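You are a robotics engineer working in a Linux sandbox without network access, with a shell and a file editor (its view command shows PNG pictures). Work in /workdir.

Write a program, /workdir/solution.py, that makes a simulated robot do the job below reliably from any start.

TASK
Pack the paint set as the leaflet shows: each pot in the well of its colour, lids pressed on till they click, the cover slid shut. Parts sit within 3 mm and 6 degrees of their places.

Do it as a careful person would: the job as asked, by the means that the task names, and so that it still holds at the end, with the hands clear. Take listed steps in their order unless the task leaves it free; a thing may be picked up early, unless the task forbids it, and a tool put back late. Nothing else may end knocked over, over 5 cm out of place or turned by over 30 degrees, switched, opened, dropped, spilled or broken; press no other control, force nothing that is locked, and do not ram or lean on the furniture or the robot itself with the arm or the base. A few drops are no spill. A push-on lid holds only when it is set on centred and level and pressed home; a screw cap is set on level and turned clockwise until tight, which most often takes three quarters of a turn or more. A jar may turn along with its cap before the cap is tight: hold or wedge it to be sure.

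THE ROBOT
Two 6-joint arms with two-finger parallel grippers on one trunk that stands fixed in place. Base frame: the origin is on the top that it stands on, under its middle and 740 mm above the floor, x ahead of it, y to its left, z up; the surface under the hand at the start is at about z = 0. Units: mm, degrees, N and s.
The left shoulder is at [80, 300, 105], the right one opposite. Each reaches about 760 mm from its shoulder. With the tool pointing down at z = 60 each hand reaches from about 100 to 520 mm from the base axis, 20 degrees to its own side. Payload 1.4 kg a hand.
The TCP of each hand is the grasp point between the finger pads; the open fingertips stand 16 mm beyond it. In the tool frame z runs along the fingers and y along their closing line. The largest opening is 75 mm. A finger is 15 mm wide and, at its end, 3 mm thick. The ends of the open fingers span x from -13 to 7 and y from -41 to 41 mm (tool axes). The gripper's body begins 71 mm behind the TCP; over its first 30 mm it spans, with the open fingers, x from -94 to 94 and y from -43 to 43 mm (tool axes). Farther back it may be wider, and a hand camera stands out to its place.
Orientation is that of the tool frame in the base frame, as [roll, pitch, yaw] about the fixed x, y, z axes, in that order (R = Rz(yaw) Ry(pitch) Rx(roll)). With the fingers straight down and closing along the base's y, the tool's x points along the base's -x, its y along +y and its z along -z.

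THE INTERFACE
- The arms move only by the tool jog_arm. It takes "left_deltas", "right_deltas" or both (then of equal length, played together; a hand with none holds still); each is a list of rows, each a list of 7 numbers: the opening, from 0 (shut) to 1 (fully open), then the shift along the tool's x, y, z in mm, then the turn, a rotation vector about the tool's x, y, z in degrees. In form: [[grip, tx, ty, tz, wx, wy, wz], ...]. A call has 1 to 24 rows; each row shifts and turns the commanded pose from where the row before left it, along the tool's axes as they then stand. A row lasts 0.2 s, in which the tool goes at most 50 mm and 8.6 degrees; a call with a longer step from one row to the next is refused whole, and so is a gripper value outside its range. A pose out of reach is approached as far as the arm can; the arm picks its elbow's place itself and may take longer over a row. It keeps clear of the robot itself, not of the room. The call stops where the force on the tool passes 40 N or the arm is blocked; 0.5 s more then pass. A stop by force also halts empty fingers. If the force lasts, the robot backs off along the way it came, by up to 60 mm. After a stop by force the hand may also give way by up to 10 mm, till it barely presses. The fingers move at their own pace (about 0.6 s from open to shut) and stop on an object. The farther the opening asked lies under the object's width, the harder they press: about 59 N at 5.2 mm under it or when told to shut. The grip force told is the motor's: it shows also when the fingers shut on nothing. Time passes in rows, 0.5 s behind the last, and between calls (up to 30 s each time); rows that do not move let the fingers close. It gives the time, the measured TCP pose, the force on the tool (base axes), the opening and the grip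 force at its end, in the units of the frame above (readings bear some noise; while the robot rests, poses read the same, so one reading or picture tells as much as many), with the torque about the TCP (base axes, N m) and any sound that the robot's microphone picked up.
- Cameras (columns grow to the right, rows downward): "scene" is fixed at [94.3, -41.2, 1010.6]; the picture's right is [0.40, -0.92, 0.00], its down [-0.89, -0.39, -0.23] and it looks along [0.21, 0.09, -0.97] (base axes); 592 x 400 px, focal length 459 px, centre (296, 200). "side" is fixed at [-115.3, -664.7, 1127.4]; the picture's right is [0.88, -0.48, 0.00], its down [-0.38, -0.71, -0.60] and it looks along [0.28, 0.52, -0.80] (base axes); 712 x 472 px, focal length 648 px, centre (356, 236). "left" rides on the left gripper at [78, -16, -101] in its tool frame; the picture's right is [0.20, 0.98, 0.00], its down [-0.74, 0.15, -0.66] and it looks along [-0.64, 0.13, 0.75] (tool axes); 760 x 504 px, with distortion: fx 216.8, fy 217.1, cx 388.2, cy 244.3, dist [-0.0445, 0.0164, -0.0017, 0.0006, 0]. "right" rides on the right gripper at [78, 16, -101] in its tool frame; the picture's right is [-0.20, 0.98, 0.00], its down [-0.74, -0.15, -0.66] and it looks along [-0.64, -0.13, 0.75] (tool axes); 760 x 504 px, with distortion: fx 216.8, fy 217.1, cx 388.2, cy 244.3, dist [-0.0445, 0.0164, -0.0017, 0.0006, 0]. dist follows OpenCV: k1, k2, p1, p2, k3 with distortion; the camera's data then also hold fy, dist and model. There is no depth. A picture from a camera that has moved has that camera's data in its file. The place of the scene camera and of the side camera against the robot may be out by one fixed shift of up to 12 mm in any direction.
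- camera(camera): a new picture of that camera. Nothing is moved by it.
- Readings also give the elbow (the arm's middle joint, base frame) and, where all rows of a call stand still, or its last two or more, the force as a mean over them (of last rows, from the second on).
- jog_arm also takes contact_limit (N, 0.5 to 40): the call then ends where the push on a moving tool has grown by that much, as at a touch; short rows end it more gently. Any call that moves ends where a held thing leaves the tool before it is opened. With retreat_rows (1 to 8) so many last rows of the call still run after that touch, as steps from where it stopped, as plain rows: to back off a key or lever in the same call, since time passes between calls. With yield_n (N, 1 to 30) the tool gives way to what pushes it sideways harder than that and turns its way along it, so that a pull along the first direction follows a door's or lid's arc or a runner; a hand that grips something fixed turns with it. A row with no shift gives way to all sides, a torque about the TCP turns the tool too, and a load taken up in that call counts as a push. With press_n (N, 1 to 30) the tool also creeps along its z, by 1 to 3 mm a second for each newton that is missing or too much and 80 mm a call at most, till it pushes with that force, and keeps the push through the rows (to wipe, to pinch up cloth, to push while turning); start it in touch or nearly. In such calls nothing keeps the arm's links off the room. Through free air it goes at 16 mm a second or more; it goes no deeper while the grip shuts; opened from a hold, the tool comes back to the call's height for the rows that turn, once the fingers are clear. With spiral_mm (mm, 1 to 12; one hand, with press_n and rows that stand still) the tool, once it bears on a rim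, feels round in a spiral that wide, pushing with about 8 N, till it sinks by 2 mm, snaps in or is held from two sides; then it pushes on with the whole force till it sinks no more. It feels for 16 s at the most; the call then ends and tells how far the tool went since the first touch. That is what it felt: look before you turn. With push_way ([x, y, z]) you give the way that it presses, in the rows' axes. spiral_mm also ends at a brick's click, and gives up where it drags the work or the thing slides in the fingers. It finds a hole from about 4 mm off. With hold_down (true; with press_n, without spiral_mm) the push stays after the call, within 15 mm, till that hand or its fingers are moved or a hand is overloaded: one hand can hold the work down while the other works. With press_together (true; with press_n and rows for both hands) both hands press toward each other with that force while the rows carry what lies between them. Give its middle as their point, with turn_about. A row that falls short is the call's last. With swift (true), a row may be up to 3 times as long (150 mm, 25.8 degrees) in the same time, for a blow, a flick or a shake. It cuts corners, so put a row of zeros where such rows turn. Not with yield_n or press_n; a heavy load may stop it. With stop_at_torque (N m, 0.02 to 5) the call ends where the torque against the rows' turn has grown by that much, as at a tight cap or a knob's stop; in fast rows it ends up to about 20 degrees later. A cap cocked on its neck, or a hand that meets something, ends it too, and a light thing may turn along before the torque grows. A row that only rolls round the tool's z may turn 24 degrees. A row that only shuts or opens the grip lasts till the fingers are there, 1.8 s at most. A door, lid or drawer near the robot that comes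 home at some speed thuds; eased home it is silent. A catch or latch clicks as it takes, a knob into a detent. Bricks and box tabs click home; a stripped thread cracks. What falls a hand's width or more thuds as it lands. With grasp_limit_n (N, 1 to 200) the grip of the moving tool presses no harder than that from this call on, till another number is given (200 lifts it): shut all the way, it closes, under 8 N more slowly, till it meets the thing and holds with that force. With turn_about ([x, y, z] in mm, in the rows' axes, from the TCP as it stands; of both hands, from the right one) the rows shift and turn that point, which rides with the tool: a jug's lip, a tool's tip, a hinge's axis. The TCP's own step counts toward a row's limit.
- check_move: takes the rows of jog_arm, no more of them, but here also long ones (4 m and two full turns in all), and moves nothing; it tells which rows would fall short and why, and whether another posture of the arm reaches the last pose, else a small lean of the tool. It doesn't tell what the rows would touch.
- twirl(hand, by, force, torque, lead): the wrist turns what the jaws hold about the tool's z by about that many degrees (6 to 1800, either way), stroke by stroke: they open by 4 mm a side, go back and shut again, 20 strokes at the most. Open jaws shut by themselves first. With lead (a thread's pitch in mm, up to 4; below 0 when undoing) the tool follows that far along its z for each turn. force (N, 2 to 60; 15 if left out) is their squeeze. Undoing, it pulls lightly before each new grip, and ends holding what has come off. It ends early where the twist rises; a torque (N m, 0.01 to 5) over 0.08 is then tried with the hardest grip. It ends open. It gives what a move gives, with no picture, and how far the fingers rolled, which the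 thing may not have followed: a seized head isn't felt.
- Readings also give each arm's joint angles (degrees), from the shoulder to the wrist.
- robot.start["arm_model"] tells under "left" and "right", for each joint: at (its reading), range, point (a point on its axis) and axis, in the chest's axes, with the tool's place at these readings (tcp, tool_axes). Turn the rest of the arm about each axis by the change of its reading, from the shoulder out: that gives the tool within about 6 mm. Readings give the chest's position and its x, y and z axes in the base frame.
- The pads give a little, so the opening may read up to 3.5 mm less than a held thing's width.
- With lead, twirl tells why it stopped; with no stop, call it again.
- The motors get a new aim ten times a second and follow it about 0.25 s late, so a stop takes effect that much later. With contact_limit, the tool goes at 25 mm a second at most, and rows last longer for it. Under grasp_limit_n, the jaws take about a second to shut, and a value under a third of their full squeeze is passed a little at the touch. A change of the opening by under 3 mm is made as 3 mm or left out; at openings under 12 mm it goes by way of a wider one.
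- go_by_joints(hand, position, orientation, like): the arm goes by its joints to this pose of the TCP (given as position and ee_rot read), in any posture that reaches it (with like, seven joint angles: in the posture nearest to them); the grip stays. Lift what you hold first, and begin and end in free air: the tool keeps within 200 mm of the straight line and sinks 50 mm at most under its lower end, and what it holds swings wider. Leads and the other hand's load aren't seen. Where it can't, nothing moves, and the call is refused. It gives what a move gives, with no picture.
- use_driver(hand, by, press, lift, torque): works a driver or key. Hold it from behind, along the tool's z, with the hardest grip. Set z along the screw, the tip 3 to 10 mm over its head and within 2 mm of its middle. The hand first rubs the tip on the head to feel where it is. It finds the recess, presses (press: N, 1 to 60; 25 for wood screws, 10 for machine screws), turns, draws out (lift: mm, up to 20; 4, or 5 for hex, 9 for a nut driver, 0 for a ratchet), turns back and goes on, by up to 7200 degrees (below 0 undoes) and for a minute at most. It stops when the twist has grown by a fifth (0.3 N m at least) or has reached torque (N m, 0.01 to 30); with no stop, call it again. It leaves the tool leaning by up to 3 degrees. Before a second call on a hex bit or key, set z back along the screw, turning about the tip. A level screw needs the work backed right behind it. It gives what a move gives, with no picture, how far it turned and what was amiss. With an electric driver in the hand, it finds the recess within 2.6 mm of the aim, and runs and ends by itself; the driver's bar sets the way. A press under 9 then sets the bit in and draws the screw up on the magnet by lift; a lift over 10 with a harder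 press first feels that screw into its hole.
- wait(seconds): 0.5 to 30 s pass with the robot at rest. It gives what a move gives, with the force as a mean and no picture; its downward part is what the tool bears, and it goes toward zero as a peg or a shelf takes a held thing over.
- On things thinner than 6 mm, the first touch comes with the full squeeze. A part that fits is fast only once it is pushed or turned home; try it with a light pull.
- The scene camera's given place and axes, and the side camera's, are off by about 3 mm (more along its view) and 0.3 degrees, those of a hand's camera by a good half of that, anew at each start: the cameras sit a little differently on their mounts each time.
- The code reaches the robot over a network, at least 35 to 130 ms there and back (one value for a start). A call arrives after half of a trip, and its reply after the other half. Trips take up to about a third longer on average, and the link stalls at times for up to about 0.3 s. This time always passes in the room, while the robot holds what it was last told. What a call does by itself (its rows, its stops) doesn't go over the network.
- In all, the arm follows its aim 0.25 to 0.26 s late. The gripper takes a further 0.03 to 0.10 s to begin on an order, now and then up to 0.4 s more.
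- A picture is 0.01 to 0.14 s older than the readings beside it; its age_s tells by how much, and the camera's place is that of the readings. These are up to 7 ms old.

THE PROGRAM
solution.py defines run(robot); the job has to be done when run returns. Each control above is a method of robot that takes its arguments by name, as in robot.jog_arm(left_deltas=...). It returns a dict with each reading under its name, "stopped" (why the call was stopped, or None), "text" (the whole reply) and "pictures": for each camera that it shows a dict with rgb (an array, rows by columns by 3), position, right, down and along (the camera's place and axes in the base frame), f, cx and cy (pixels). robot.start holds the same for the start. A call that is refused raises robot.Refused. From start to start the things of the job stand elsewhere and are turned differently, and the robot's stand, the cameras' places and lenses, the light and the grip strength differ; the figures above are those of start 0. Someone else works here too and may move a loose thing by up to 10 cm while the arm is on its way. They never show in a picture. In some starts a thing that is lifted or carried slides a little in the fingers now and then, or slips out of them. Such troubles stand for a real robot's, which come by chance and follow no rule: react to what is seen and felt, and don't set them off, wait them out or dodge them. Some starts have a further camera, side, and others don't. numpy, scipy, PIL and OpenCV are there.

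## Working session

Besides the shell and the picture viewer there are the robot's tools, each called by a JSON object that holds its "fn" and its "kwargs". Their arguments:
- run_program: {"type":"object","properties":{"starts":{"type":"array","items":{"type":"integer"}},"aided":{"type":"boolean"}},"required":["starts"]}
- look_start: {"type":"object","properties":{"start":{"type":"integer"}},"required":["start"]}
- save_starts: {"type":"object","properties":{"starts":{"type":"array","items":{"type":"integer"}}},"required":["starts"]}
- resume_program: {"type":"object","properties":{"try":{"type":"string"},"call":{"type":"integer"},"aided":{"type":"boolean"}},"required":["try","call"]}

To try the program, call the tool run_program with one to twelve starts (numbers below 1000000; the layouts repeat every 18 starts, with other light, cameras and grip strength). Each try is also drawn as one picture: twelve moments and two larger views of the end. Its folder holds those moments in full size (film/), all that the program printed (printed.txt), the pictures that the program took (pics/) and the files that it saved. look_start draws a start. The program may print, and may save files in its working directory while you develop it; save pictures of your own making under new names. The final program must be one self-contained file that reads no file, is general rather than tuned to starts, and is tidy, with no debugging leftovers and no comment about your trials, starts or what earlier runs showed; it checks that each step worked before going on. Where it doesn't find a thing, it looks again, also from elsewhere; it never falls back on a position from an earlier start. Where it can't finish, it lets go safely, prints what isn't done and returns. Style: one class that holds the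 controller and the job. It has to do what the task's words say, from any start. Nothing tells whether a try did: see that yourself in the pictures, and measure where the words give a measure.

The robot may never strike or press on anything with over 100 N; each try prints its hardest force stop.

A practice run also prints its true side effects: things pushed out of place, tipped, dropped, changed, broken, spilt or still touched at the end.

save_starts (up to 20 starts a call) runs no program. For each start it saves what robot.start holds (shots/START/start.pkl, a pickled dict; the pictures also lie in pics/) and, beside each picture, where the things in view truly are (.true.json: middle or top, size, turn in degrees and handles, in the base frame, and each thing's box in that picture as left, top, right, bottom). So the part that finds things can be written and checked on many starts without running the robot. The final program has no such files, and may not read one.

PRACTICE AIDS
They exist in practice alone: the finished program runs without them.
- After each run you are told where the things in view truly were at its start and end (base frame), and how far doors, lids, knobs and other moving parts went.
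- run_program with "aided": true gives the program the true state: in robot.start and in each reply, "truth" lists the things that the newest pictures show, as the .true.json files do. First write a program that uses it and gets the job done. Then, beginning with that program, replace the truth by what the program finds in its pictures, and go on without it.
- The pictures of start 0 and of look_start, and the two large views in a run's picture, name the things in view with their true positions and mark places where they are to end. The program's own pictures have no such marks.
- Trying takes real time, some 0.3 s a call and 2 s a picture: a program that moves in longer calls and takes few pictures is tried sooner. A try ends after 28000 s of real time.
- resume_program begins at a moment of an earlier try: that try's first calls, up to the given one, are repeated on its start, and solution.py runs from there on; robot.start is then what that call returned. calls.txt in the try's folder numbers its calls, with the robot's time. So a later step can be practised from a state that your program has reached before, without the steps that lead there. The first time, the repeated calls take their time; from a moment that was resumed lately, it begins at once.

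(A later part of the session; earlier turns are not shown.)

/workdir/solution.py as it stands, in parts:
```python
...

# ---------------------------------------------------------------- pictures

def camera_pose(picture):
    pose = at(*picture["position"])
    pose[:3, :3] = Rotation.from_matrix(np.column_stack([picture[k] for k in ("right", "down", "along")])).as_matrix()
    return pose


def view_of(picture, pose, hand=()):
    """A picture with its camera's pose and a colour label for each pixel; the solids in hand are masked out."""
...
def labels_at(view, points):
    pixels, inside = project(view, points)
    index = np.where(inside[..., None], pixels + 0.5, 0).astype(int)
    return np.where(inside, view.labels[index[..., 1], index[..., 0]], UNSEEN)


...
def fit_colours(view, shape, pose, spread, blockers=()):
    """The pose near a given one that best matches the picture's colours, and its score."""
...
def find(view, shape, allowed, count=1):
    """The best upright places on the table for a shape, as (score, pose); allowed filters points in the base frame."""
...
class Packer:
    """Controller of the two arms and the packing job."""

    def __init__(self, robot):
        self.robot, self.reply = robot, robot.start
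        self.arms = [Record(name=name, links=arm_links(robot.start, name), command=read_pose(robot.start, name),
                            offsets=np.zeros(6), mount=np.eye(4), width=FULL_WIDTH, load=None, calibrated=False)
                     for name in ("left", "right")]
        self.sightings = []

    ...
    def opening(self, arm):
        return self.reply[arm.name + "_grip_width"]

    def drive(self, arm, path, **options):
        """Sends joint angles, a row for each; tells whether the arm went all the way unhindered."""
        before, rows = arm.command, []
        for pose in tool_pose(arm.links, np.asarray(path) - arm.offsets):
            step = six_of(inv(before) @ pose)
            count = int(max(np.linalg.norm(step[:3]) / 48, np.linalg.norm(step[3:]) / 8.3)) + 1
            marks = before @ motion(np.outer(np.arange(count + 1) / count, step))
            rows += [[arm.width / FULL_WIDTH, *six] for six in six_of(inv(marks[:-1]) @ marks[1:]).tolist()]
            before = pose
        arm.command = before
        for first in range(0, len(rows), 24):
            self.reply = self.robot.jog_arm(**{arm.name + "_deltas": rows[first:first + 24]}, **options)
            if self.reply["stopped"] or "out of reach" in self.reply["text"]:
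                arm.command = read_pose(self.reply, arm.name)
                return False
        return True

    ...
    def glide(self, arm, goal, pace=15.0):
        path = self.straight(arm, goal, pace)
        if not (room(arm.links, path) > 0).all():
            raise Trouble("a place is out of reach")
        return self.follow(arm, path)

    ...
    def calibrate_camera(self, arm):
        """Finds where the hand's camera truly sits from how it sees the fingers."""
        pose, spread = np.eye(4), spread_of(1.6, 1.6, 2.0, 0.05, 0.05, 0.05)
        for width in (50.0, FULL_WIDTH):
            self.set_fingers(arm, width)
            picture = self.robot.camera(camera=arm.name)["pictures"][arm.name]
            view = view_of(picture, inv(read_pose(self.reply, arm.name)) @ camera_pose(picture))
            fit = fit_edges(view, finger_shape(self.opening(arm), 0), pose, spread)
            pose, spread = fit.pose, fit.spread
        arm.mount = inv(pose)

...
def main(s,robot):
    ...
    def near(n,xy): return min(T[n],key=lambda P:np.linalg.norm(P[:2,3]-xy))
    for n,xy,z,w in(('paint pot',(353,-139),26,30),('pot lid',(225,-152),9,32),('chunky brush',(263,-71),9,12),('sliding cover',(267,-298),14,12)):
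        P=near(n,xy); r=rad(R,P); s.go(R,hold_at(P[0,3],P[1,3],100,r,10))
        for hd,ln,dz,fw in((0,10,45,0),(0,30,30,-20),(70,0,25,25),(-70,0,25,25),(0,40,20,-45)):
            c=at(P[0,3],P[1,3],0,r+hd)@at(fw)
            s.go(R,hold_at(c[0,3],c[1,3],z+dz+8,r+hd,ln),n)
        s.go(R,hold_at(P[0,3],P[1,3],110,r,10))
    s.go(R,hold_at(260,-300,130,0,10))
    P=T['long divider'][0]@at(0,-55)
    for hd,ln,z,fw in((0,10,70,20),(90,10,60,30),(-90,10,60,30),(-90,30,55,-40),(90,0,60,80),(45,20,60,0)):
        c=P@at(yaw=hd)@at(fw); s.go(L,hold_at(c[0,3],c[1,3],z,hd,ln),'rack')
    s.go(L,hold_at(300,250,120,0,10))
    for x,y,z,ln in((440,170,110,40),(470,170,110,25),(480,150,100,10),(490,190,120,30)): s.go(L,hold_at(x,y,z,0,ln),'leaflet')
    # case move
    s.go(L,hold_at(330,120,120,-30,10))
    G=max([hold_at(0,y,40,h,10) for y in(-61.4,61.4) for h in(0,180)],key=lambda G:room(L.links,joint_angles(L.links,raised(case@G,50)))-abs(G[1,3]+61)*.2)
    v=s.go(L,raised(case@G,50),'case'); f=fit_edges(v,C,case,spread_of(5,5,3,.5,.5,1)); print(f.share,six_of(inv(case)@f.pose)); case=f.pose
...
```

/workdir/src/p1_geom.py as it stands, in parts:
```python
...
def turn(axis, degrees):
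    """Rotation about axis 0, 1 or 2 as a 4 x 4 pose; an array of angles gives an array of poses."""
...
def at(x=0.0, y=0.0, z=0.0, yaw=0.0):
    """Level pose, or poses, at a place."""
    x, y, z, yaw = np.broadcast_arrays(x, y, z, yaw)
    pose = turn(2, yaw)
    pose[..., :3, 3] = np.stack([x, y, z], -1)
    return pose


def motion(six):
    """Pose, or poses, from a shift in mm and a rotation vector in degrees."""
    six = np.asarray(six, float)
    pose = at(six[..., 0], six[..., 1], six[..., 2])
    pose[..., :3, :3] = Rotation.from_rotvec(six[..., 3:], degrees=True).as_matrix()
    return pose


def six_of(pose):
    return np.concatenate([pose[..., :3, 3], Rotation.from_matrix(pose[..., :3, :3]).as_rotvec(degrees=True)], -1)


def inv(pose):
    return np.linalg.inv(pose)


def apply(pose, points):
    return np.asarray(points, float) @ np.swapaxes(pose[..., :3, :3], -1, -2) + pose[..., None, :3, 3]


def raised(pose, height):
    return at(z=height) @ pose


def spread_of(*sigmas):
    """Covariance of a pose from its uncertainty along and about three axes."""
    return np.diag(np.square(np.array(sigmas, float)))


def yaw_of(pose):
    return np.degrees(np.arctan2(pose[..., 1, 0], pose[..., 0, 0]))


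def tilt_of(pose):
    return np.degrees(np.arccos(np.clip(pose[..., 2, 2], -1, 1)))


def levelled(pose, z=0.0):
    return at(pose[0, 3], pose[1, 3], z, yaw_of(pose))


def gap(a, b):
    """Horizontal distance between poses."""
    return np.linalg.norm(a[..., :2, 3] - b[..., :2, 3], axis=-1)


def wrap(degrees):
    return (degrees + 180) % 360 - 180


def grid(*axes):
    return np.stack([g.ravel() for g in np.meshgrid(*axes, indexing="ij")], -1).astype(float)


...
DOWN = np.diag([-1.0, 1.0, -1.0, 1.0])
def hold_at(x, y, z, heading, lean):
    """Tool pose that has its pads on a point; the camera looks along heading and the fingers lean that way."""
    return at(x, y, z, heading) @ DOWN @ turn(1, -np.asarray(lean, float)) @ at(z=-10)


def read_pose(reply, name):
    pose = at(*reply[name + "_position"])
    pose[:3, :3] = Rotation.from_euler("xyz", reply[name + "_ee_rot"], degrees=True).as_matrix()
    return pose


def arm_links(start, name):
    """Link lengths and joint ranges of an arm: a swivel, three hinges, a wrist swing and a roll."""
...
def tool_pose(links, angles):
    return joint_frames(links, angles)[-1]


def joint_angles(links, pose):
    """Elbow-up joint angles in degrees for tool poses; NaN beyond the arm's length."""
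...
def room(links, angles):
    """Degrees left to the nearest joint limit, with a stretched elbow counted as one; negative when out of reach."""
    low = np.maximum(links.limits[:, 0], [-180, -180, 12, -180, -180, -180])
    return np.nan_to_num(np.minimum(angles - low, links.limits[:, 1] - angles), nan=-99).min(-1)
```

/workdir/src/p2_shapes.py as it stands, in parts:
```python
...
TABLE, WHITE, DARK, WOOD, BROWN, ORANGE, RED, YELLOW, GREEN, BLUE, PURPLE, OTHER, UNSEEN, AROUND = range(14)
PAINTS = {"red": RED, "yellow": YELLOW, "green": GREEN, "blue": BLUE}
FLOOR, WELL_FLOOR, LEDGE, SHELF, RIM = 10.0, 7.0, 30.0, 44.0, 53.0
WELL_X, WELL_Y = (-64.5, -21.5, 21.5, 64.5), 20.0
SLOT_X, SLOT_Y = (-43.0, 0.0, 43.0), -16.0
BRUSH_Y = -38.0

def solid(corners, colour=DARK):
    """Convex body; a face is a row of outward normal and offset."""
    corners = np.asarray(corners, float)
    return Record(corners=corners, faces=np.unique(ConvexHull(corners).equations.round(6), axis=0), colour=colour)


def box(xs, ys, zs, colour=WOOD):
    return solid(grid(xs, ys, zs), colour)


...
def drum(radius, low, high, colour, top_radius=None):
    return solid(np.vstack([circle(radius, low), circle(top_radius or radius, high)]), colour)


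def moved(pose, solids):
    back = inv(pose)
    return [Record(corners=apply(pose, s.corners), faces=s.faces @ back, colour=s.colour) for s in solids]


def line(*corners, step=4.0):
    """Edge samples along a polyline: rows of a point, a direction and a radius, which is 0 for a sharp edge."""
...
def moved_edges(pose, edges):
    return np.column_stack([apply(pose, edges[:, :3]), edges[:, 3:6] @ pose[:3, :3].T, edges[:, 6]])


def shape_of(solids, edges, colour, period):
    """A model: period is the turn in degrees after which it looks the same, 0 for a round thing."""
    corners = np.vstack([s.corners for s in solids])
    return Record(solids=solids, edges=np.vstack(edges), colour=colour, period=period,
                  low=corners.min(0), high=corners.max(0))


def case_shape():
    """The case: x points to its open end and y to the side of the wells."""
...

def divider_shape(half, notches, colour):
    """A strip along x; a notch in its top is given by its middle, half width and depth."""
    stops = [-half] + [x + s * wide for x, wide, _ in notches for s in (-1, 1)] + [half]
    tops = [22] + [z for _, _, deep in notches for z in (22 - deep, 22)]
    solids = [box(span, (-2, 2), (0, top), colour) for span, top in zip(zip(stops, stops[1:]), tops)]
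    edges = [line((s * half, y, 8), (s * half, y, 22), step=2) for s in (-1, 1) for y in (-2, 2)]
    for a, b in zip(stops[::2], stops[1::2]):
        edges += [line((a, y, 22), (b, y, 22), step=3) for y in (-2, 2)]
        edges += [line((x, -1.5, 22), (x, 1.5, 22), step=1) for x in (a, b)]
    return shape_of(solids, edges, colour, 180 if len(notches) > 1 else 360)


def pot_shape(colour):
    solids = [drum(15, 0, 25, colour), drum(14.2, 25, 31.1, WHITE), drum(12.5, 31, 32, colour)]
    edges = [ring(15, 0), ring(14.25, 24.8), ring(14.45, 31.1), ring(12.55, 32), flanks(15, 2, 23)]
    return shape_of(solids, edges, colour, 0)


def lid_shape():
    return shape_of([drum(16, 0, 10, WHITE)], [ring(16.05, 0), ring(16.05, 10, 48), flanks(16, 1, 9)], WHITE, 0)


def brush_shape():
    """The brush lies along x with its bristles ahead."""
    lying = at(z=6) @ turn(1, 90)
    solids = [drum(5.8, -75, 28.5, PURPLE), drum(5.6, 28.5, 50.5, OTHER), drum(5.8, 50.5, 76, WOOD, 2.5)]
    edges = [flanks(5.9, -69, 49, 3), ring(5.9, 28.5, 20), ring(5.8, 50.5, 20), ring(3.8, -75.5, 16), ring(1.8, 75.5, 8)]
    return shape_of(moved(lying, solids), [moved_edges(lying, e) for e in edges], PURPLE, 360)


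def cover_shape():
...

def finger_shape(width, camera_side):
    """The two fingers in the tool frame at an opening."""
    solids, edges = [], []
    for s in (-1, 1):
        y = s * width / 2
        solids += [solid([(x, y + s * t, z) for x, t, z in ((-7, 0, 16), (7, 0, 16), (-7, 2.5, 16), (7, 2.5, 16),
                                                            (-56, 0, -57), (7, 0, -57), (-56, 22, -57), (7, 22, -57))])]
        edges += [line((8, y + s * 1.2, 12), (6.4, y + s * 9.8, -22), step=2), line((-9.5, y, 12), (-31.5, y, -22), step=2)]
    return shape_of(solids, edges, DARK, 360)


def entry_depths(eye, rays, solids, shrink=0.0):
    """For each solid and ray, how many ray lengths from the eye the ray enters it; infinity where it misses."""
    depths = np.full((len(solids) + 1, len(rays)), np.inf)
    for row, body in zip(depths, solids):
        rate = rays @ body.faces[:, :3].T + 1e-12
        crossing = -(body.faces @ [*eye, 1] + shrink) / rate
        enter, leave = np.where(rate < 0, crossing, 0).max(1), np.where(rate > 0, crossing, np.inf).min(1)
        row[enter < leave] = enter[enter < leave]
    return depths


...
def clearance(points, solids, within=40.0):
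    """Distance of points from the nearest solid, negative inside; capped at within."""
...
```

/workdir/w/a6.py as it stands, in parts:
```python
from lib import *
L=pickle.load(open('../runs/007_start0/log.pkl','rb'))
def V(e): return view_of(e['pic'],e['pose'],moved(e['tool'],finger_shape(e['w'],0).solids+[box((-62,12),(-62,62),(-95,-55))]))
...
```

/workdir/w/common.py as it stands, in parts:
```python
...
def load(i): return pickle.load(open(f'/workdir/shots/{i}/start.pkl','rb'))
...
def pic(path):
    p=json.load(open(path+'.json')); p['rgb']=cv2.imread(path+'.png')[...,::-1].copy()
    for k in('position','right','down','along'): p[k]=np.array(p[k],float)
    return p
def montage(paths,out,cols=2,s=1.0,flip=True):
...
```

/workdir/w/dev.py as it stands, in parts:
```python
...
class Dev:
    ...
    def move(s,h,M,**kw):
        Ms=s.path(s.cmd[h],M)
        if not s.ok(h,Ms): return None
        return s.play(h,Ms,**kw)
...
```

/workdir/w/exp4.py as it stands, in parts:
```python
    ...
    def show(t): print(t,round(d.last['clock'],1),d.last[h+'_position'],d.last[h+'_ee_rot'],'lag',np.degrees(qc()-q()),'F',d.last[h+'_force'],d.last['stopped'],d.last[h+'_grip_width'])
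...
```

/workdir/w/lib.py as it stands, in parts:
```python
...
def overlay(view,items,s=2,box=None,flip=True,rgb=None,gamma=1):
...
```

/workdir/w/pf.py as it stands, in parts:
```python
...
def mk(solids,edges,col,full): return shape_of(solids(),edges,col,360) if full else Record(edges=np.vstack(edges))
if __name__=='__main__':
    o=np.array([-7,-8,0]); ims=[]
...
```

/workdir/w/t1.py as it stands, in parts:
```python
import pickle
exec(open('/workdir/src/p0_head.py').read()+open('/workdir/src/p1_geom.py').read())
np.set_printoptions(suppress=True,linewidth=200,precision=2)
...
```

```bash
cd /workdir/src
python - <<'E'
s=open('p2_shapes.py').read()
s=s.replace("BRUSH_Y = -38.0","BRUSH_Y = -37.0")
a=s.index('def divider_shape'); b=s.index('def pot_shape')
s=s[:a]+'''def divider_shape(half, notches, colour):
    """A strip along x; a notch in its top is given by its middle and its half width."""
    stops = [-half] + [x + s * wide for x, wide in notches for s in (-1, 1)] + [half]
    solids = [box(span, (-2, 2), (0, 11 if k % 2 else 22), colour) for k, span in enumerate(zip(stops, stops[1:]))]
    edges = [line((s * half, y, 2), (s * half, y, 22), step=2) for s in (-1, 1) for y in (-2.1, 2.1)]
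    for a, b in zip(stops[::2], stops[1::2]):
        edges += [line((a, y, 22), (b, y, 22), step=3) for y in (-2.15, 2.15)]
        edges += [line((x, -1.5, 22), (x, 1.5, 22), step=0.7) for x in (a, b)]
    return shape_of(solids, edges, colour, 180 if len(notches) > 1 else 360)


def rack_shape():
    """The plate that holds the dividers; its origin lies under the long one."""
    outline = line((-97, -116, 10), (97, -116, 10), (97, 12, 10), (-97, 12, 10), (-97, -116, 10), step=5)
    return shape_of([box((-97, 97), (-116, 12), (0, 10), BROWN)], [outline], BROWN, 360)


'''+s[b:]
a=s.index('def finger_shape'); b=s.index('def entry_depths')
s=s[:a]+'''def finger_shape(width):
    """The two fingers in the tool frame at an opening."""
    solids, edges = [], []
    for s in (-1, 1):
        y = s * width / 2
        solids += [solid([(x, y + s * thick, z) for z, xs, most in ((16, (-7, 7), 2.5), (-57, (-56, 7), 22))
                          for x in xs for thick in (0, most)])]
        edges += [line((8, y + s * 1.2, 12), (6.4, y + s * 9.8, -22), step=2),
                  line((-9.5, y, 12), (-31.5, y, -22), step=2)]
    return shape_of(solids, edges, DARK, 360)


def hand_balls(width):
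    """Balls that fill the fingers, palm, camera and wrist, as rows of a centre in the tool frame and a radius."""
    balls = [(x, s * (width / 2 + thick / 2), z, thick / 2)
             for z, back, thick in ((15, -6, 2.5), (8, -11, 3.5), (0, -17, 5), (-10, -23, 7), (-22, -30, 10), (-38, -38, 17))
             for x in np.linspace(back, 7 - thick / 2, 3) for s in (-1, 1)]
    balls += [(x, y, -80, 22) for x in (-70, -40, -10) for y in (-38, 0, 38)]
    balls += [(45, 0, -115, 22), (82, -16, -115, 24), (82, 16, -115, 24)]
    return np.array(balls + [(-44, 0, z, 42) for z in (-125, -165, -205, -245)])


def joined(shape, parts):
    """A shape together with other shapes at poses in its frame."""
    solids = shape.solids + [s for other, pose in parts for s in moved(pose, other.solids)]
    edges = [shape.edges] + [moved_edges(pose, other.edges) for other, pose in parts]
    return shape_of(solids, edges, shape.colour, shape.period)


'''+s[b:]
open('p2_shapes.py','w').write(s)
g=open('p1_geom.py').read()
g=g.replace('''def yaw_of(''','''def spread_at(pose, spread):
    """The same uncertainty, told for a frame that is fixed at pose in the first one."""
    rates = six_of(inv(pose) @ motion(np.eye(6) * 0.01) @ pose).T / 0.01
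    return rates @ spread @ rates.T


def yaw_of(''')
g+='''

def bearing(links, pose):
    """Direction in degrees from an arm's base to a pose."""
    return np.degrees(np.arctan2(pose[..., 1, 3] - links.base[1], pose[..., 0, 3] - links.base[0]))


def arc(links, start, goal, share, height, dip):
    """Tool poses on a way round the arm's base that rises by height and draws in by dip; a level load stays level."""
    ends = np.array([start, goal])
    swivel = bearing(links, ends)
    heading = np.degrees(np.arctan2(-ends[:, 0, 1], ends[:, 1, 1]))
    rest = inv(at(*ends[:, :3, 3].T, heading)) @ ends
    values = np.column_stack([swivel, np.linalg.norm(ends[:, :2, 3] - links.base, axis=1), ends[:, 2, 3],
                              wrap(heading - swivel)])
    swivel, radius, z, heading = (values[0] + np.outer(share, values[1] - values[0])).T
    bulge = np.minimum(1, 1.6 * np.sin(np.pi * share))
    radius = radius - bulge * np.clip(radius - 190, 0, dip)
    poses = at(*links.base, 0, swivel) @ at(radius, 0, z + bulge * height, heading)
    return poses @ rest[0] @ motion(np.outer(share, six_of(inv(rest[0]) @ rest[1])))


def sag(angles):
    """Degrees by which the links bend under their weight, unseen by the motors."""
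    lift, fore, pitch = np.moveaxis(np.radians(np.cumsum(angles[..., 1:4], -1)), -1, 0)
    zero = np.zeros_like(lift)
    return np.stack([zero, np.cos(lift) + 0.25 * np.cos(fore) - 0.3 * np.sin(pitch),
                     0.25 * np.cos(fore) - 0.3 * np.sin(pitch), -0.7 * np.sin(pitch), zero, zero], -1)
'''
open('p1_geom.py','w').write(g)
E
cat > p4_robot.py <<'E'


# ---------------------------------------------------------------- the job

FRICTION = np.array([0.25, 0.8, 0.65, 0.5, 0.45, 0.5])  # degrees by which each joint trails its command
FULL_WIDTH = 75.0
CRUISE = 66.0  # height of a load's underside on the way
PALM = box((-62, 12), (-62, 62), (-95, -55), DARK)
LEANS = (0, 6, 12, 18, 24, 30, 38)


def thing_of(name, kind, shape, home, grips, width, squeeze):
    """A part of the set: its home in the case, the ways to hold it, and its width and squeeze between the fingers."""
    holds = np.array([hold_at(*grip, lean) for grip in grips for lean in LEANS])
    return Record(name=name, kind=kind, shape=shape, home=home, holds=holds, leans=np.tile(LEANS, len(grips)),
                  width=width, squeeze=squeeze, pose=None, packed=False)


def paint_set():
    """The parts in the leaflet's order."""
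    long = divider_shape(87.6, [(x, 3.6) for x in SLOT_X], WOOD)
    short = divider_shape(57.55, [(BRUSH_Y, 7.5)], ORANGE)
    parts = [thing_of("long divider", "divider", long, at(0, SLOT_Y, FLOOR), [(-12, 0, 17, 0), (12, 0, 17, 180)], 4, 200)]
    parts += [thing_of(f"short divider {k + 1}", "divider", short, at(x, 0, FLOOR, 90), [(4, 0, 17, 0), (8, 0, 17, 180)], 4, 200)
              for k, x in enumerate(SLOT_X)]
    parts += [thing_of(f"{name} pot", "pot", pot_shape(colour), at(x, WELL_Y, WELL_FLOOR), [(0, 0, 23, 0)], 30, 30)
              for x, (name, colour) in zip(WELL_X, PAINTS.items())]
    parts += [thing_of("brush", "brush", brush_shape(), at(0, BRUSH_Y, 21), [(-20, 0, 8, 0), (-21.5, 0, 8, 180)], 12, 30)]
    parts += [thing_of(f"lid of the {name} pot", "lid", lid_shape(), at(x, WELL_Y, WELL_FLOOR + 25), [(0, 0, 9, 0)], 32, 25)
              for x, name in zip(WELL_X, PAINTS)]
    parts += [thing_of("cover", "cover", cover_shape(), at(5, 0, SHELF), [(0, 0, 13, 0)], 40, 200)]
    return parts


class Packer:
    """Controller of the two arms and the packing job."""

    def __init__(self, robot):
        self.robot, self.reply = robot, robot.start
        self.arms = [Record(name=name, links=arm_links(robot.start, name), command=read_pose(robot.start, name),
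                            offsets=np.zeros(6), mount=np.eye(4), width=FULL_WIDTH, load=None, in_hand=None,
                            calibrated=False)
                     for name in ("left", "right")]
        self.parts = paint_set()
        self.case = thing_of("case", "case", case_shape(), None, [(0, s * 61.5, 41, h) for s in (-1, 1) for h in (0, 180)]
                             + [(-91.5, 0, 41, h) for h in (-90, 90)], 7, 200)
        self.rack, self.fixtures, self.sightings = None, [], []

    # ------------------------------------------------------------ moving

    def read_angles(self, arm):
        return joint_angles(arm.links, read_pose(self.reply, arm.name))

    def angles(self, arm):
        read = self.read_angles(arm)
        return read + arm.offsets + sag(read)

    def tool(self, arm):
        return tool_pose(arm.links, self.angles(arm))

    def opening(self, arm):
        return self.reply[arm.name + "_grip_width"]

    def drive(self, arm, path, **options):
        """Sends joint angles, a row for each; tells whether the arm went all the way unhindered."""
        before, rows = arm.command, []
        path = np.asarray(path) - arm.offsets
        for pose in tool_pose(arm.links, path - sag(path)):
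            step = six_of(inv(before) @ pose)
            count = int(max(np.linalg.norm(step[:3]) / 48, np.linalg.norm(step[3:]) / 8.3)) + 1
            marks = before @ motion(np.outer(np.arange(count + 1) / count, step))
            rows += [[arm.width / FULL_WIDTH, *six] for six in six_of(inv(marks[:-1]) @ marks[1:]).tolist()]
            before = pose
        arm.command = before
        for first in range(0, len(rows), 24):
            self.reply = self.robot.jog_arm(**{arm.name + "_deltas": rows[first:first + 24]}, **options)
            if self.reply["stopped"] or "out of reach" in self.reply["text"]:
                arm.command = read_pose(self.reply, arm.name)
                return False
        return True

    def follow(self, arm, poses):
        """Takes the tool through poses, with each joint's command led by its friction."""
        path = joint_angles(arm.links, np.asarray(poses))
        if not (room(arm.links, path - arm.offsets) > 0).all():
            raise RuntimeError("a place is out of reach")
        steps = np.diff(np.vstack([self.angles(arm), path]), axis=0)
        return self.drive(arm, path + FRICTION * np.clip(steps / 0.02, -1, 1))

    def glide(self, arm, *goals, pace=15.0):
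        """Goes straight from one tool pose to the next, about pace mm a row."""
        start, poses = self.tool(arm), []
        for goal in goals:
            step = six_of(inv(start) @ goal)
            count = int(max(np.linalg.norm(step[:3]) / pace, np.linalg.norm(step[3:]) / (0.35 * pace))) + 2
            poses += list(start @ motion(np.outer(np.sin(np.arange(1, count + 1) / count * np.pi / 2), step)))
            start = goal
        return self.follow(arm, poses)

    def travel(self, arm, goal):
        """Goes to a tool pose by a way that clears everything on the table."""
        start, solids = self.tool(arm), self.obstacles()
        balls = hand_balls(arm.width if arm.load is None else arm.load.width)
        if arm.load is not None:
            points = apply(arm.in_hand, arm.load.shape.edges[::6, :3])
            balls = np.vstack([balls, np.column_stack([points, np.full(len(points), 2.0)])])
        best = (-np.inf, None)
        for height, dip in ((0, 0), (15, 0), (0, 50), (25, 50), (0, 120), (25, 120), (50, 200), (0, 300), (90, 300)):
            poses = arc(arm.links, start, goal, np.linspace(0, 1, 41), height, dip)
            free = (clearance(apply(poses, balls[:, :3]), solids, 60) - balls[:, 3]).min(1)
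            spare = room(arm.links, joint_angles(arm.links, poses))
            value = min(free.min() - min(10, free[0] - 1, free[-1] - 1), 10 * (spare.min() - min(4, spare[0], spare[-1])))
            best = max(best, (value, poses), key=lambda entry: entry[0])
            if value >= 0:
                break
        if best[0] < -6:
            raise RuntimeError("no free way leads there")
        steps = six_of(inv(best[1][:-1]) @ best[1][1:])
        count = int(max(np.linalg.norm(steps[:, :3], axis=1).sum() / 26, np.linalg.norm(steps[:, 3:], axis=1).sum() / 5.2)) + 2
        marks = np.interp((1 - np.cos(np.arange(1, count + 1) / count * np.pi)) / 2, (0, 1), (0, 40))
        whole = np.minimum(marks.astype(int), 39)
        if not self.follow(arm, best[1][whole] @ motion(steps[whole] * (marks - whole)[:, None])):
            raise RuntimeError(f"the {arm.name} arm was stopped on its way")

    def set_fingers(self, arm, width, **options):
        arm.width = width
        self.reply = self.robot.jog_arm(**{arm.name + "_deltas": [[width / FULL_WIDTH] + [0.0] * 6]}, **options)

    def park(self, arm):
        """Draws an idle arm in over its own side of the table."""
        goal = hold_at(arm.links.base[0] + 170, arm.links.base[1], 150, 0, 25)
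        if gap(self.tool(arm), goal) > 30:
            self.travel(arm, goal)

    # ------------------------------------------------------------ what stands where

    def contents(self):
        return [(part.shape, part.home) for part in self.parts if part.packed]

    def shape(self, thing):
        return joined(thing.shape, self.contents()) if thing is self.case else thing.shape

    def obstacles(self, *ignored):
        """Solids of the fixtures and of the things that stand on the table."""
        ignored += tuple(arm.load for arm in self.arms)
        things = [t for t in [self.case] + self.parts
                  if t.pose is not None and not t.packed and not any(t is other for other in ignored)]
        return self.fixtures + [s for t in things for s in moved(t.pose, self.shape(t).solids)]

    # ------------------------------------------------------------ looking

    def look(self, arm):
        picture = self.robot.camera(camera=arm.name)["pictures"][arm.name]
        tool, lens = self.tool(arm), inv(read_pose(self.reply, arm.name)) @ camera_pose(picture)
        view = view_of(picture, tool @ arm.mount @ lens, moved(tool, finger_shape(self.opening(arm)).solids + [PALM]))
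        view.tool, view.arm, view.angles = tool, arm, self.read_angles(arm)
        view.load = [] if arm.load is None else moved(tool @ arm.in_hand, arm.load.shape.solids)
        return view

    def spot(self, view, thing, error):
        """Measures a thing that stands within about error mm of where it is believed; None if it is not seen there."""
        shape, slant = self.shape(thing), 0.7 if view.arm.calibrated else 3.0
        spread = spread_of(error, error, min(error, 6 * slant), slant, slant, 0.3 * error * bool(shape.period))
        blockers = view.load + [s for s in self.obstacles(thing) if s.colour != OTHER]
        start = fit_colours(view, shape, thing.pose, spread, blockers)[0] if error > 4 else None
        fit = fit_edges(view, shape, thing.pose, spread, blockers, start)
        if fit.count < 30 or fit.share < (0.68 if thing is self.case else 0.55):
            return None
        thing.pose = fit.pose
        if thing.kind in ("case", "cover") and np.trace(fit.spread[3:, 3:]) < 0.1:
            self.sightings.append(Record(arm=self.arms.index(view.arm), thing=thing.name, angles=view.angles,
                                         seen=inv(view.tool) @ fit.pose))
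        return fit

    def seek(self, view, thing, error):
        """Measures a thing, and searches round its place if it has been moved."""
        if self.spot(view, thing, error):
            return True
        before = thing.pose
        near = lambda points: np.linalg.norm(points[:, :2] - before[:2, 3], axis=1) < 140
        for score, thing.pose in find(view, self.shape(thing), near, 3):
            if score > 0.6 and self.spot(view, thing, 8):
                return True
        thing.pose = before
        return False

    def calibrate_camera(self, arm):
        """Finds where the hand's camera truly sits from how it sees the fingers."""
        pose, spread = np.eye(4), spread_of(1.6, 1.6, 2.0, 0.05, 0.05, 0.05)
        for width in (50.0, FULL_WIDTH):
            self.set_fingers(arm, width)
            picture = self.robot.camera(camera=arm.name)["pictures"][arm.name]
            view = view_of(picture, inv(read_pose(self.reply, arm.name)) @ camera_pose(picture))
            fit = fit_edges(view, finger_shape(self.opening(arm)), pose, spread)
            pose, spread = fit.pose, fit.spread
        arm.mount = inv(pose)

    def calibrate_joints(self):
        """Finds the joints' offsets from all sightings: things stand level on the table and seldom move."""
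        sightings = sorted(self.sightings, key=lambda s: s.thing)
        owner, seen = np.array([s.arm for s in sightings]), np.array([s.seen for s in sightings])
        angles = np.array([s.angles + sag(s.angles) for s in sightings])
        same = np.array([a.thing == b.thing for a, b in zip(sightings, sightings[1:])], bool)

        def misfit(offsets):
            tools = [tool_pose(arm.links, angles + part) for arm, part in zip(self.arms, offsets.reshape(2, 6))]
            poses = np.where(owner[:, None, None], tools[1], tools[0]) @ seen
            steps = six_of(inv(poses[:-1]) @ poses[1:])[same][:, [0, 1, 5]] / (1.5, 1.5, 0.35)
            level = np.column_stack([poses[:, 2, 3], np.degrees(poses[:, :2, 2]) / 0.3])
            return np.concatenate([steps.ravel(), level.ravel(), offsets / 2.5])

        offsets = np.concatenate([arm.offsets for arm in self.arms])
        for loss in ("soft_l1", "cauchy"):
            offsets = least_squares(misfit, offsets, loss=loss, f_scale=1.5).x
        for arm, part in zip(self.arms, offsets.reshape(2, 6)):
            arm.offsets = part

    def calibrate(self, arm):
        """Looks at the case from several postures to learn how the arm's readings are off."""
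        self.calibrate_camera(arm)
        found = 0
        for short, heading, lean, height in ((230, 0, 30, 150), (110, 45, 15, 130), (20, 85, 10, 115), (0, 0, 30, 130),
                                             (20, -85, 10, 115), (110, -45, 15, 130), (70, 0, 0, 115)):
            distance = np.linalg.norm(self.case.pose[:2, 3] - arm.links.base)
            radius = np.clip(distance - short, 150, 350 + 3 * lean)
            goal = at(*arm.links.base, 0, bearing(arm.links, self.case.pose)) @ hold_at(radius, 0, height, heading, lean)
            if self.merits(arm, goal[None], FULL_WIDTH + 30, self.obstacles(), 0)[0] > 0:
                self.travel(arm, goal)
                self.case.pose = levelled(self.case.pose)
                found += self.seek(self.look(arm), self.case, 14)
        if found < 3:
            raise RuntimeError(f"the {arm.name} hand's camera does not find the case")
        self.calibrate_joints()
        arm.calibrated = True
        last = self.sightings[-1]
        self.case.pose = levelled(tool_pose(arm.links, last.angles + arm.offsets + sag(last.angles)) @ last.seen)

    # ------------------------------------------------------------ planning

    def merits(self, arm, tools, width, solids, lift):
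        """How comfortably an arm takes tool poses, lifts from them and clears solids: up to 1, below 0 if it cannot."""
        spare = np.minimum(*[room(arm.links, joint_angles(arm.links, raised(tools, z))) for z in (0, lift)])
        merit = np.clip((spare - 5) / 15, -1, 1)
        balls, fit = hand_balls(width), merit > 0
        if solids and fit.any():
            free = (clearance(apply(tools[fit], balls[:, :3]), solids, 55) - balls[:, 3] * np.where(balls[:, 3] > 15, 1.2, 1)).min(-1)
            merit[fit] = np.minimum(merit[fit], np.clip((free - 0.5) / 4, -1, 1))
        return merit

    def stances(self, thing, pose, yaws):
        """The poses of a thing that look alike, given the turns that a round one may take."""
        turns = {0: yaws, 180: (0, 180), 360: (0,)}[thing.shape.period]
        return pose @ turn(2, np.array(turns, float))

    def plan(self, thing):
        """Chooses the arm, the hold and the thing's stance at both ends."""
        sources = self.stances(thing, levelled(thing.pose, thing.pose[2, 3]), np.arange(0, 360, 15))
        homes = self.stances(thing, thing.home, (0, 180, 15, -15, 165, 195))
        if thing.kind == "cover":
            homes = at(165) @ homes
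        targets, best = self.case.pose @ homes, (0, None)
        for arm in self.arms:
            take = self.merits(arm, sources[:, None] @ thing.holds, thing.width + 16, self.obstacles(thing), CRUISE)
            put = self.merits(arm, targets[:, None] @ thing.holds, thing.width + 7, self.obstacles(thing), CRUISE - thing.home[2, 3])
            twist = np.abs(wrap(yaw_of(sources[:, None] @ thing.holds @ DOWN) - bearing(arm.links, thing.pose)))
            take = np.where(take > 0, take * (1 - twist / 900), take)
            value = np.minimum(take.max(0), put.max(0)) * (1 - np.abs(thing.leans - 8) / 120)
            k = value.argmax()
            plan = Record(arm=arm, hold=thing.holds[k], source=sources[take[:, k].argmax()], home=homes[put[:, k].argmax()])
            best = max(best, (value[k], plan), key=lambda entry: entry[0])
        if best[1] is None:
            raise RuntimeError(f"no arm can bring the {thing.name} to its place")
        return best[1]

    # ------------------------------------------------------------ handling

    def pick(self, plan, thing):
        arm, hold = plan.arm, plan.hold
        thing.pose, arm.width = plan.source, thing.width + 22
        self.travel(arm, raised(thing.pose @ hold, CRUISE))
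        if not self.seek(self.look(arm), thing, 10):
            raise RuntimeError(f"the {thing.name} is not where it was")
        for height, error in ((14, 3),):
            self.glide(arm, raised(self.upright(thing) @ hold, height))
            if not self.spot(self.look(arm), thing, error):
                raise RuntimeError(f"the {thing.name} is not seen from close by")
        self.glide(arm, self.upright(thing) @ hold, pace=6)
        offset = inv(self.tool(arm)) @ self.upright(thing) @ hold
        self.set_fingers(arm, 0, grasp_limit_n=thing.squeeze)
        if not thing.width - 4 < self.opening(arm) < thing.width + 3:
            raise RuntimeError(f"the fingers missed the {thing.name}")
        arm.load, arm.in_hand = thing, motion(six_of(offset) * (1, 0, 1, 0, 1, 0)) @ inv(hold)
        self.glide(arm, raised(self.tool(arm), 12), raised(self.tool(arm), CRUISE), pace=18)
        self.watch_load(self.look(arm))

    def upright(self, thing):
        return thing.pose if thing.shape.period else levelled(thing.pose, thing.pose[2, 3])

    def watch_load(self, view, blockers=()):
        """Measures how the load sits in the fingers."""
        arm = view.arm
        spread = spread_at(arm.in_hand, spread_of(1.5, 0.4, 1.5, 0.5, 1.5, 0.4))
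        fit = fit_edges(view, arm.load.shape, view.tool @ arm.in_hand, spread, blockers)
        arm.in_hand = inv(view.tool) @ fit.pose
        view.load = moved(fit.pose, arm.load.shape.solids)
        return fit

    def watch(self, arm, error=3):
        """Measures the load and the case in one picture, and gives the load's pose in the case."""
        view = self.look(arm)
        if not self.seek(view, self.case, error):
            raise RuntimeError("the case is not seen")
        self.watch_load(view, moved(self.case.pose, self.shape(self.case).solids))
        return self.load_in_case(arm)

    def load_in_case(self, arm):
        return inv(self.case.pose) @ self.tool(arm) @ arm.in_hand

    def aim(self, arm, place):
        """The tool pose that has the load at a pose in the case."""
        return self.case.pose @ place @ inv(arm.in_hand)

    def wiggle(self, arm, place, size, twist):
        """Feels round a pose in the case in widening circles."""
        phase = np.arange(1, 19) * np.pi / 3.5
        size_at = np.interp(np.arange(18), (0, 13, 17), (0.4, 1, 0))
        ways = place @ at(size[0] * size_at * np.cos(phase), size[1] * size_at * np.sin(phase), 0, twist * size_at * np.cos(phase))
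        self.follow(arm, self.aim(arm, ways))

    def release(self, arm, height):
        thing = arm.load
        self.set_fingers(arm, thing.width + 7)
        arm.load = None
        self.glide(arm, raised(self.tool(arm), height))
E
cd ../w; cat > dev2.py <<'E'
import pickle,traceback,time
np.set_printoptions(suppress=True,precision=1,linewidth=200)
LOG=[];CUR=Record(n=0,view=None)
_fit_edges=fit_edges
def fit_edges(view,shape,pose,spread,blockers=(),start=None):
    f=_fit_edges(view,shape,pose,spread,blockers,start)
    LOG.append(dict(n=CUR.n,pose=view.pose,tool=getattr(view,'tool',None),w=getattr(view,'w',None),shape=shape,prior=pose,spread=spread,blockers=blockers,start=start,fit=f))
    return f
class Tap:
    def __init__(s,r): s.r=r; s.start=r.start; s.Refused=r.Refused
    def __getattr__(s,k):
        def f(**kw):
            CUR.n+=1; r=getattr(s.r,k)(**kw)
            if r.get('stopped') or 'out of reach' in r['text'] or r.get('sound') or 'click' in r['text'] or 'thud' in r['text']:
                print('  !!',CUR.n,k,r.get('stopped'),[l for l in r['text'].split('\n') if any(w in l for w in('short','click','thud','sound','heard'))])
            return r
        return f
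class Dev(Packer):
    def look(s,arm):
        v=Packer.look(s,arm); v.w=s.opening(arm); return v
    def spot(s,view,thing,error):
        b=thing.pose; f=Packer.spot(s,view,thing,error); g=LOG[-1]['fit']
        if f is None or thing is not s.case or np.abs(six_of(inv(b)@g.pose)).max()>3: print(f'  {CUR.n} spot',thing.name,'OK' if f else 'FAIL',g.count,round(g.share,2),six_of(inv(b)@g.pose),'z',g.pose[2,3].round(1))
        return f
    def watch_load(s,view,blockers=()):
        b=view.arm.in_hand; f=Packer.watch_load(s,view,blockers); s.lastload=(f.count,round(float(f.share),2),six_of(inv(b)@view.arm.in_hand))
        if not len(blockers): print(f'  {CUR.n} load',*s.lastload,'w',s.opening(view.arm))
        return f
    def watch(s,arm,*a):
        p=Packer.watch(s,arm,*a); print(f'  {CUR.n} watch',six_of(inv(s.home)@p),'| load',*s.lastload); return p
    def true_survey(s):
        T={}
        for t in s.robot.start['truth']: T.setdefault(t['name'],[]).append(at(*t['centre'][:2],t['foot_top_z'][0],t['yaw']))
        s.case.pose=T['paint case'][0]; P=s.parts; P[0].pose=T['long divider'][0]; s.rack=levelled(P[0].pose)
        for k in(1,2,3): P[k].pose=P[0].pose@at(0,-35*k)
        v=view_of(s.robot.start['pictures']['scene'],camera_pose(s.robot.start['pictures']['scene'])); v2=view_of(s.robot.start['pictures']['side'],camera_pose(s.robot.start['pictures']['side']))
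        from scipy.optimize import linear_sum_assignment
        g=grid(np.arange(-18,19,3),np.arange(-18,19,3),[25])
        M=np.array([[sum((labels_at(w,apply(q,g))==p.shape.colour).sum() for w in(v,v2)) for q in T['paint pot']] for p in P[4:8]])
        for i,j in zip(*linear_sum_assignment(-M)): P[4+i].pose=T['paint pot'][j]
        P[8].pose=T['chunky brush'][0]; P[13].pose=T['sliding cover'][0]
        for p,q in zip(P[9:13],T['pot lid']): p.pose=q
        s.fixtures=moved(s.rack,rack_shape().solids)+moved(at(5),[drum(50,0,70,OTHER),drum(24,0,900,OTHER)])
def run(robot):
    s=Dev(Tap(robot)); t0=time.time()
    try: main(s)
    except Exception: traceback.print_exc()
    finally:
        pickle.dump(dict(log=LOG,sightings=s.sightings,arms=[(a.offsets,a.mount) for a in s.arms]),open('log.pkl','wb')); print('real',time.time()-t0)
E
cat > exp6.py <<'E'
def main(s):
    s.true_survey()
    for arm in s.arms:
        s.calibrate(arm); print(arm.name,arm.offsets,arm.mount[:3,3]); s.park(arm)
    for thing in s.parts[:13]:
        try: plan=s.plan(thing)
        except RuntimeError as e: print(e); continue
        arm=plan.arm; home=s.home=plan.home
        print('==',thing.name,arm.name,'lean',tilt_of(plan.hold@DOWN).round(),'home yaw',yaw_of(home).round())
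        for o in s.arms:
            if o is not arm: s.park(o)
        s.pick(plan,thing)
        z=home[2,3]; up=lambda h,yaw=0: raised(home@turn(2,yaw),h-z)
        if thing.kind=='divider':
            tw=14 if thing is s.parts[0] else 20
            tw=max((tw,-tw),key=lambda t:room(arm.links,joint_angles(arm.links,s.aim(arm,up(CRUISE,t)))))
            s.travel(arm,s.aim(arm,up(CRUISE,tw))); s.watch(arm,6)
            s.glide(arm,s.aim(arm,up(57,tw)),s.aim(arm,up(37,tw)),s.aim(arm,up(37)),pace=10); s.watch(arm)
            s.glide(arm,s.aim(arm,up(33)),s.aim(arm,up(24)),pace=4); print('  read',six_of(inv(home)@s.load_in_case(arm))); p=s.watch(arm)
            for k in range(2):
                if p[2,3]>26.5: s.wiggle(arm,up(25),(0,2),0.7); p=s.watch(arm)
            if p[2,3]>27: raise RuntimeError('stuck')
            s.glide(arm,s.aim(arm,up(z-3)),pace=6); s.watch(arm)
        else:
            touch={'pot':10,'brush':21,'lid':39}[thing.kind]
            s.travel(arm,s.aim(arm,up(CRUISE))); s.watch(arm,6)
            s.glide(arm,s.aim(arm,up(touch+5))); s.watch(arm)
            s.glide(arm,s.aim(arm,up(z-2)),pace=4); print('  read',six_of(inv(home)@s.load_in_case(arm))); p=s.watch(arm)
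            if thing.kind!='brush' and p[2,3]>z+1.5: s.wiggle(arm,up(z-2),(2,2),0); p=s.watch(arm)
            if thing.kind=='lid':
                for d in(15,30,45,60):
                    s.glide(arm,s.aim(arm,up(z-d)),pace=20); print('  press',d,s.reply[arm.name+'_force'],six_of(inv(home)@s.load_in_case(arm)))
                    if 'click' in s.reply['text']: break
                s.drive(arm,[s.angles(arm)]); s.watch(arm)
        s.release(arm,CRUISE-z)
        v=s.look(arm); thing.packed=True; s.spot(v,s.case,4); thing.packed=False
        f=fit_edges(v,thing.shape,s.case.pose@home,spread_of(2,2,2,1,1,1),moved(s.case.pose,s.shape(s.case).solids)); print('  RESULT',f.count,round(f.share,2),six_of(inv(s.case.pose@home)@f.pose))
        thing.packed=True
E
cat > mk.sh <<'E'
#!/bin/sh
cd /workdir; cat src/p[0-4]*.py w/dev2.py w/$1 > solution.py; python -c "import ast;ast.parse(open('/workdir/solution.py').read())"
E
./mk.sh exp6.py
```

```text
(no output)
```

{"fn": "run_program", "kwargs": {"starts": [0], "aided": true}}

```text
start 0: the program ran to its end; ended at 85 s after 56 calls; force stops 0; side effects: paints long is still touched; picture: runs/008_start0/film.png
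truly, at the start (base frame, mm): paint case middle [318.0, 82.0, 26.0], turned -85.0 degrees; long divider middle [300.0, 312.0, 14.0], turned 0.0 degrees; short divider middle [300.0, 277.0, 14.0], turned 0.0 degrees; short divider middle [300.0, 242.0, 14.0], turned 0.0 degrees; short divider middle [300.0, 207.0, 14.0], turned 0.0 degrees; paint pot middle [446.0, -49.0, 16.0], turned 110.0 degrees; paint pot middle [462.0, 154.0, 16.0], turned 57.0 degrees; paint pot middle [353.0, -139.0, 16.0], turned 165.0 degrees; paint pot middle [113.0, 81.0, 16.0], turned 134.0 degrees; chunky brush middle [263.0, -71.0, 6.0], turned 15.0 degrees; sliding cover middle [267.0, -298.0, 10.0], turned -83.0 degrees; pot lid middle [448.0, 254.0, 6.0], turned 48.0 degrees; pot lid middle [59.0, -71.0, 6.0], turned -174.0 degrees; pot lid middle [225.0, -152.0, 6.0], turned 53.0 degrees; pot lid middle [128.0, 14.0, 6.0], turned 124.0 degrees; umbrella piece middle [363.0, -506.0, 141.0], turned -70.0 degrees
truly, at the end (base frame, mm): paint case middle [318.0, 82.0, 26.0], turned -85.0 degrees; long divider middle [300.0, 68.0, 43.0], turned -85.0 degrees; short divider middle [300.0, 277.0, 14.0], turned 0.0 degrees; short divider middle [300.0, 242.0, 14.0], turned 0.0 degrees; short divider middle [300.0, 207.0, 14.0], turned 0.0 degrees; paint pot middle [446.0, -49.0, 16.0], turned 110.0 degrees; paint pot middle [462.0, 154.0, 16.0], turned 57.0 degrees; paint pot middle [353.0, -139.0, 16.0], turned 165.0 degrees; paint pot middle [113.0, 81.0, 16.0], turned 134.0 degrees; chunky brush middle [263.0, -71.0, 6.0], turned 15.0 degrees; sliding cover middle [267.0, -298.0, 10.0], turned -83.0 degrees; pot lid middle [448.0, 254.0, 6.0], turned 48.0 degrees; pot lid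 middle [59.0, -71.0, 6.0], turned -174.0 degrees; pot lid middle [225.0, -152.0, 6.0], turned 53.0 degrees; pot lid middle [128.0, 14.0, 6.0], turned 124.0 degrees; large raindrop piece middle [247.0, -505.0, 141.0], turned -105.0 degrees
  6 spot case OK 478 0.91 [ 9.2 -2.7  5.   1.1 -0.2 -2. ] z 5.0
  12 spot case OK 528 0.93 [-0.7  5.8  0.8  0.7  0.   0.3] z 0.8
  14 spot case OK 597 0.86 [ 9.1 -3.9 -0.2 -0.2 -1.2 -0.8] z -0.2
  16 spot case OK 470 0.95 [-0.3  1.8  3.7  0.8 -1.2  0.6] z 3.7
  18 spot case OK 473 0.92 [-4.5 -1.  -1.1  0.  -0.7 -0.3] z -1.1
left [-0.  -0.7  0.7  0.7  0.6  2.7] [-0.5  1.3 -0.1]
  25 spot case OK 472 0.91 [-11.5   2.1  12.    1.5   1.2   1. ] z 12.0
  27 spot case OK 514 0.92 [-1.2 -1.7  4.7  1.7  1.3  0.3] z 4.7
  29 spot case OK 546 0.93 [ 0.3 -1.9  3.2  0.9  1.4  0.4] z 3.2
  31 spot case OK 574 0.96 [ 3.7  3.4  3.5  1.3  0.7 -0.9] z 3.5
  33 spot case OK 498 0.96 [ 0.4 -1.2  3.1  0.7  1.2  0.4] z 3.1
  35 spot case OK 538 0.92 [-2.2 -0.6  4.5  0.9  1.2  0.1] z 4.5
right [-0.4 -0.6  1.   1.2 -0.1 -1.1] [ 2.  -0.  -0.8]
== long divider left lean 0.0 home yaw 0.0
  40 spot long divider OK 145 0.97 [-7.4  0.4 -0.9  0.6  0.7 -0.3] z 2.1
  42 spot long divider OK 130 0.82 [-7.  -2.5  0.1  0.6  0.1 -0.3] z 2.2
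  46 load 47 0.81 [ 0.4 -0.3  1.8 -0.2 -0.3 -0.2] w 2.9
  48 spot case OK 487 0.91 [ 3.8  1.9  0.5 -0.5  0.1 -1. ] z 0.5
  48 watch [ -2.5  -4.4  58.6   0.1   0.5 -12.9] | load 46 0.61 [-0.3 -0.4  4.  -0.2  0.4  0.1]
  50 watch [ 0.3 -8.3 32.1 -1.5 -1.5 -1.5] | load 46 0.74 [-0.1 -0.6 -0.4 -0.1 -1.5 -0.5]
  read [ 0.9 -8.2 22.4 -1.6 -1.  -0.6]
  52 watch [ 1.  -7.7 22.5 -1.8 -3.8 -0.2] | load 48 0.65 [ 0.7  0.3 -0.5 -0.1 -2.8  0.3]
  54 watch [ 0.3 -5.9 24.2 -1.1 -1.3 -0.1] | load 48 0.56 [-0.4 -0.2  0.8 -0.1 -0.5  0.3]
  56 watch [ 0.2 -4.8 23.9 -0.9 -0.7 -0.2] | load 48 0.62 [-0.1  0.   0.1 -0.1 -0.1  0. ]
Traceback (most recent call last):
  File "solution.py", line 960, in run
    try: main(s)
         ~~~~^^^
  File "solution.py", line 985, in main
    if p[2,3]>27: raise RuntimeError('stuck')
                  ^^^^^^^^^^^^^^^^^^^^^^^^^^^
RuntimeError: stuck
real 123.03348731994629
```

```bash
cd /workdir/w; cat > show.py <<'E'
from lib import *
# usage: show.py run n1,n2,.. [scale] [box]
def getview(run,e):
    f=glob.glob(f"{run}/pics/{e['n']:03d}_*.png")[0][:-4]; p=pic(f)
    hand=moved(e['tool'],finger_shape(e['w']).solids+[box((-62,12),(-62,62),(-95,-55))]) if e['tool'] is not None else ()
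    return view_of(p,e['pose'],hand),p
def rundir(r): return glob.glob(f'/workdir/runs/{r}*')[0] if '_' not in r else f'/workdir/runs/{r}'
if __name__=='__main__':
    run=rundir(sys.argv[1]); L=pickle.load(open(run+'/log.pkl','rb'))['log']; ims=[]
    s=float(sys.argv[3]) if len(sys.argv)>3 else 1.5; box_=eval(sys.argv[4]) if len(sys.argv)>4 else (170,0,590,340)
    for n in map(int,sys.argv[2].split(',')):
        es=[e for e in L if e['n']==n]
        if not es:
            p=pic(glob.glob(f"{run}/pics/{n:03d}_*.png")[0][:-4]); im=overlay(view_of(p,camera_pose(p)),[],s,box_,rgb=p['rgb'],gamma=.8)
        else:
            v,p=getview(run,es[0]); im=overlay(v,[(e['shape'],e['fit'].pose,e['blockers']) for e in es],s,box_,rgb=p['rgb'],gamma=.8)
        cv2.putText(im,str(n),(4,16),0,.6,(0,255,0),2); ims.append(im)
    montage(ims,'m.png',max(1,min(len(ims),int(1900/ims[0].shape[1]))),1,False)
E
tail -18 ../runs/008_start0/calls.txt | cut -c1-250; python show.py 008 42,46,48,50,52,56 1.4
```

```text
39 60.1 s jog_arm
40 60.1 s camera
41 61.9 s jog_arm
42 61.9 s camera
43 63.4 s jog_arm
44 64.3 s jog_arm
45 66.1 s jog_arm
46 66.2 s camera
47 70.9 s jog_arm
48 70.9 s camera
49 74.1 s jog_arm
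50 74.2 s camera
51 76.5 s jog_arm
52 76.6 s camera
53 81.0 s jog_arm
54 81.0 s camera
55 85.3 s jog_arm
56 85.4 s cameraTraceback (most recent call last):
  File "/workdir/w/show.py", line 16, in <module>
    v,p=getview(run,es[0]); im=overlay(v,[(e['shape'],e['fit'].pose,e['blockers']) for e in es],s,box_,rgb=p['rgb'],gamma=.8)
        ~~~~~~~^^^^^^^^^^^
  File "/workdir/w/show.py", line 4, in getview
    f=glob.glob(f"{run}/pics/{e['n']:03d}_*.png")[0][:-4]; p=pic(f)
      ~~~~~~~~~~~~~~~~~~~~~~~~~~~~~~~~~~~~~~~~~~~^^^
IndexError: list index out of range
```

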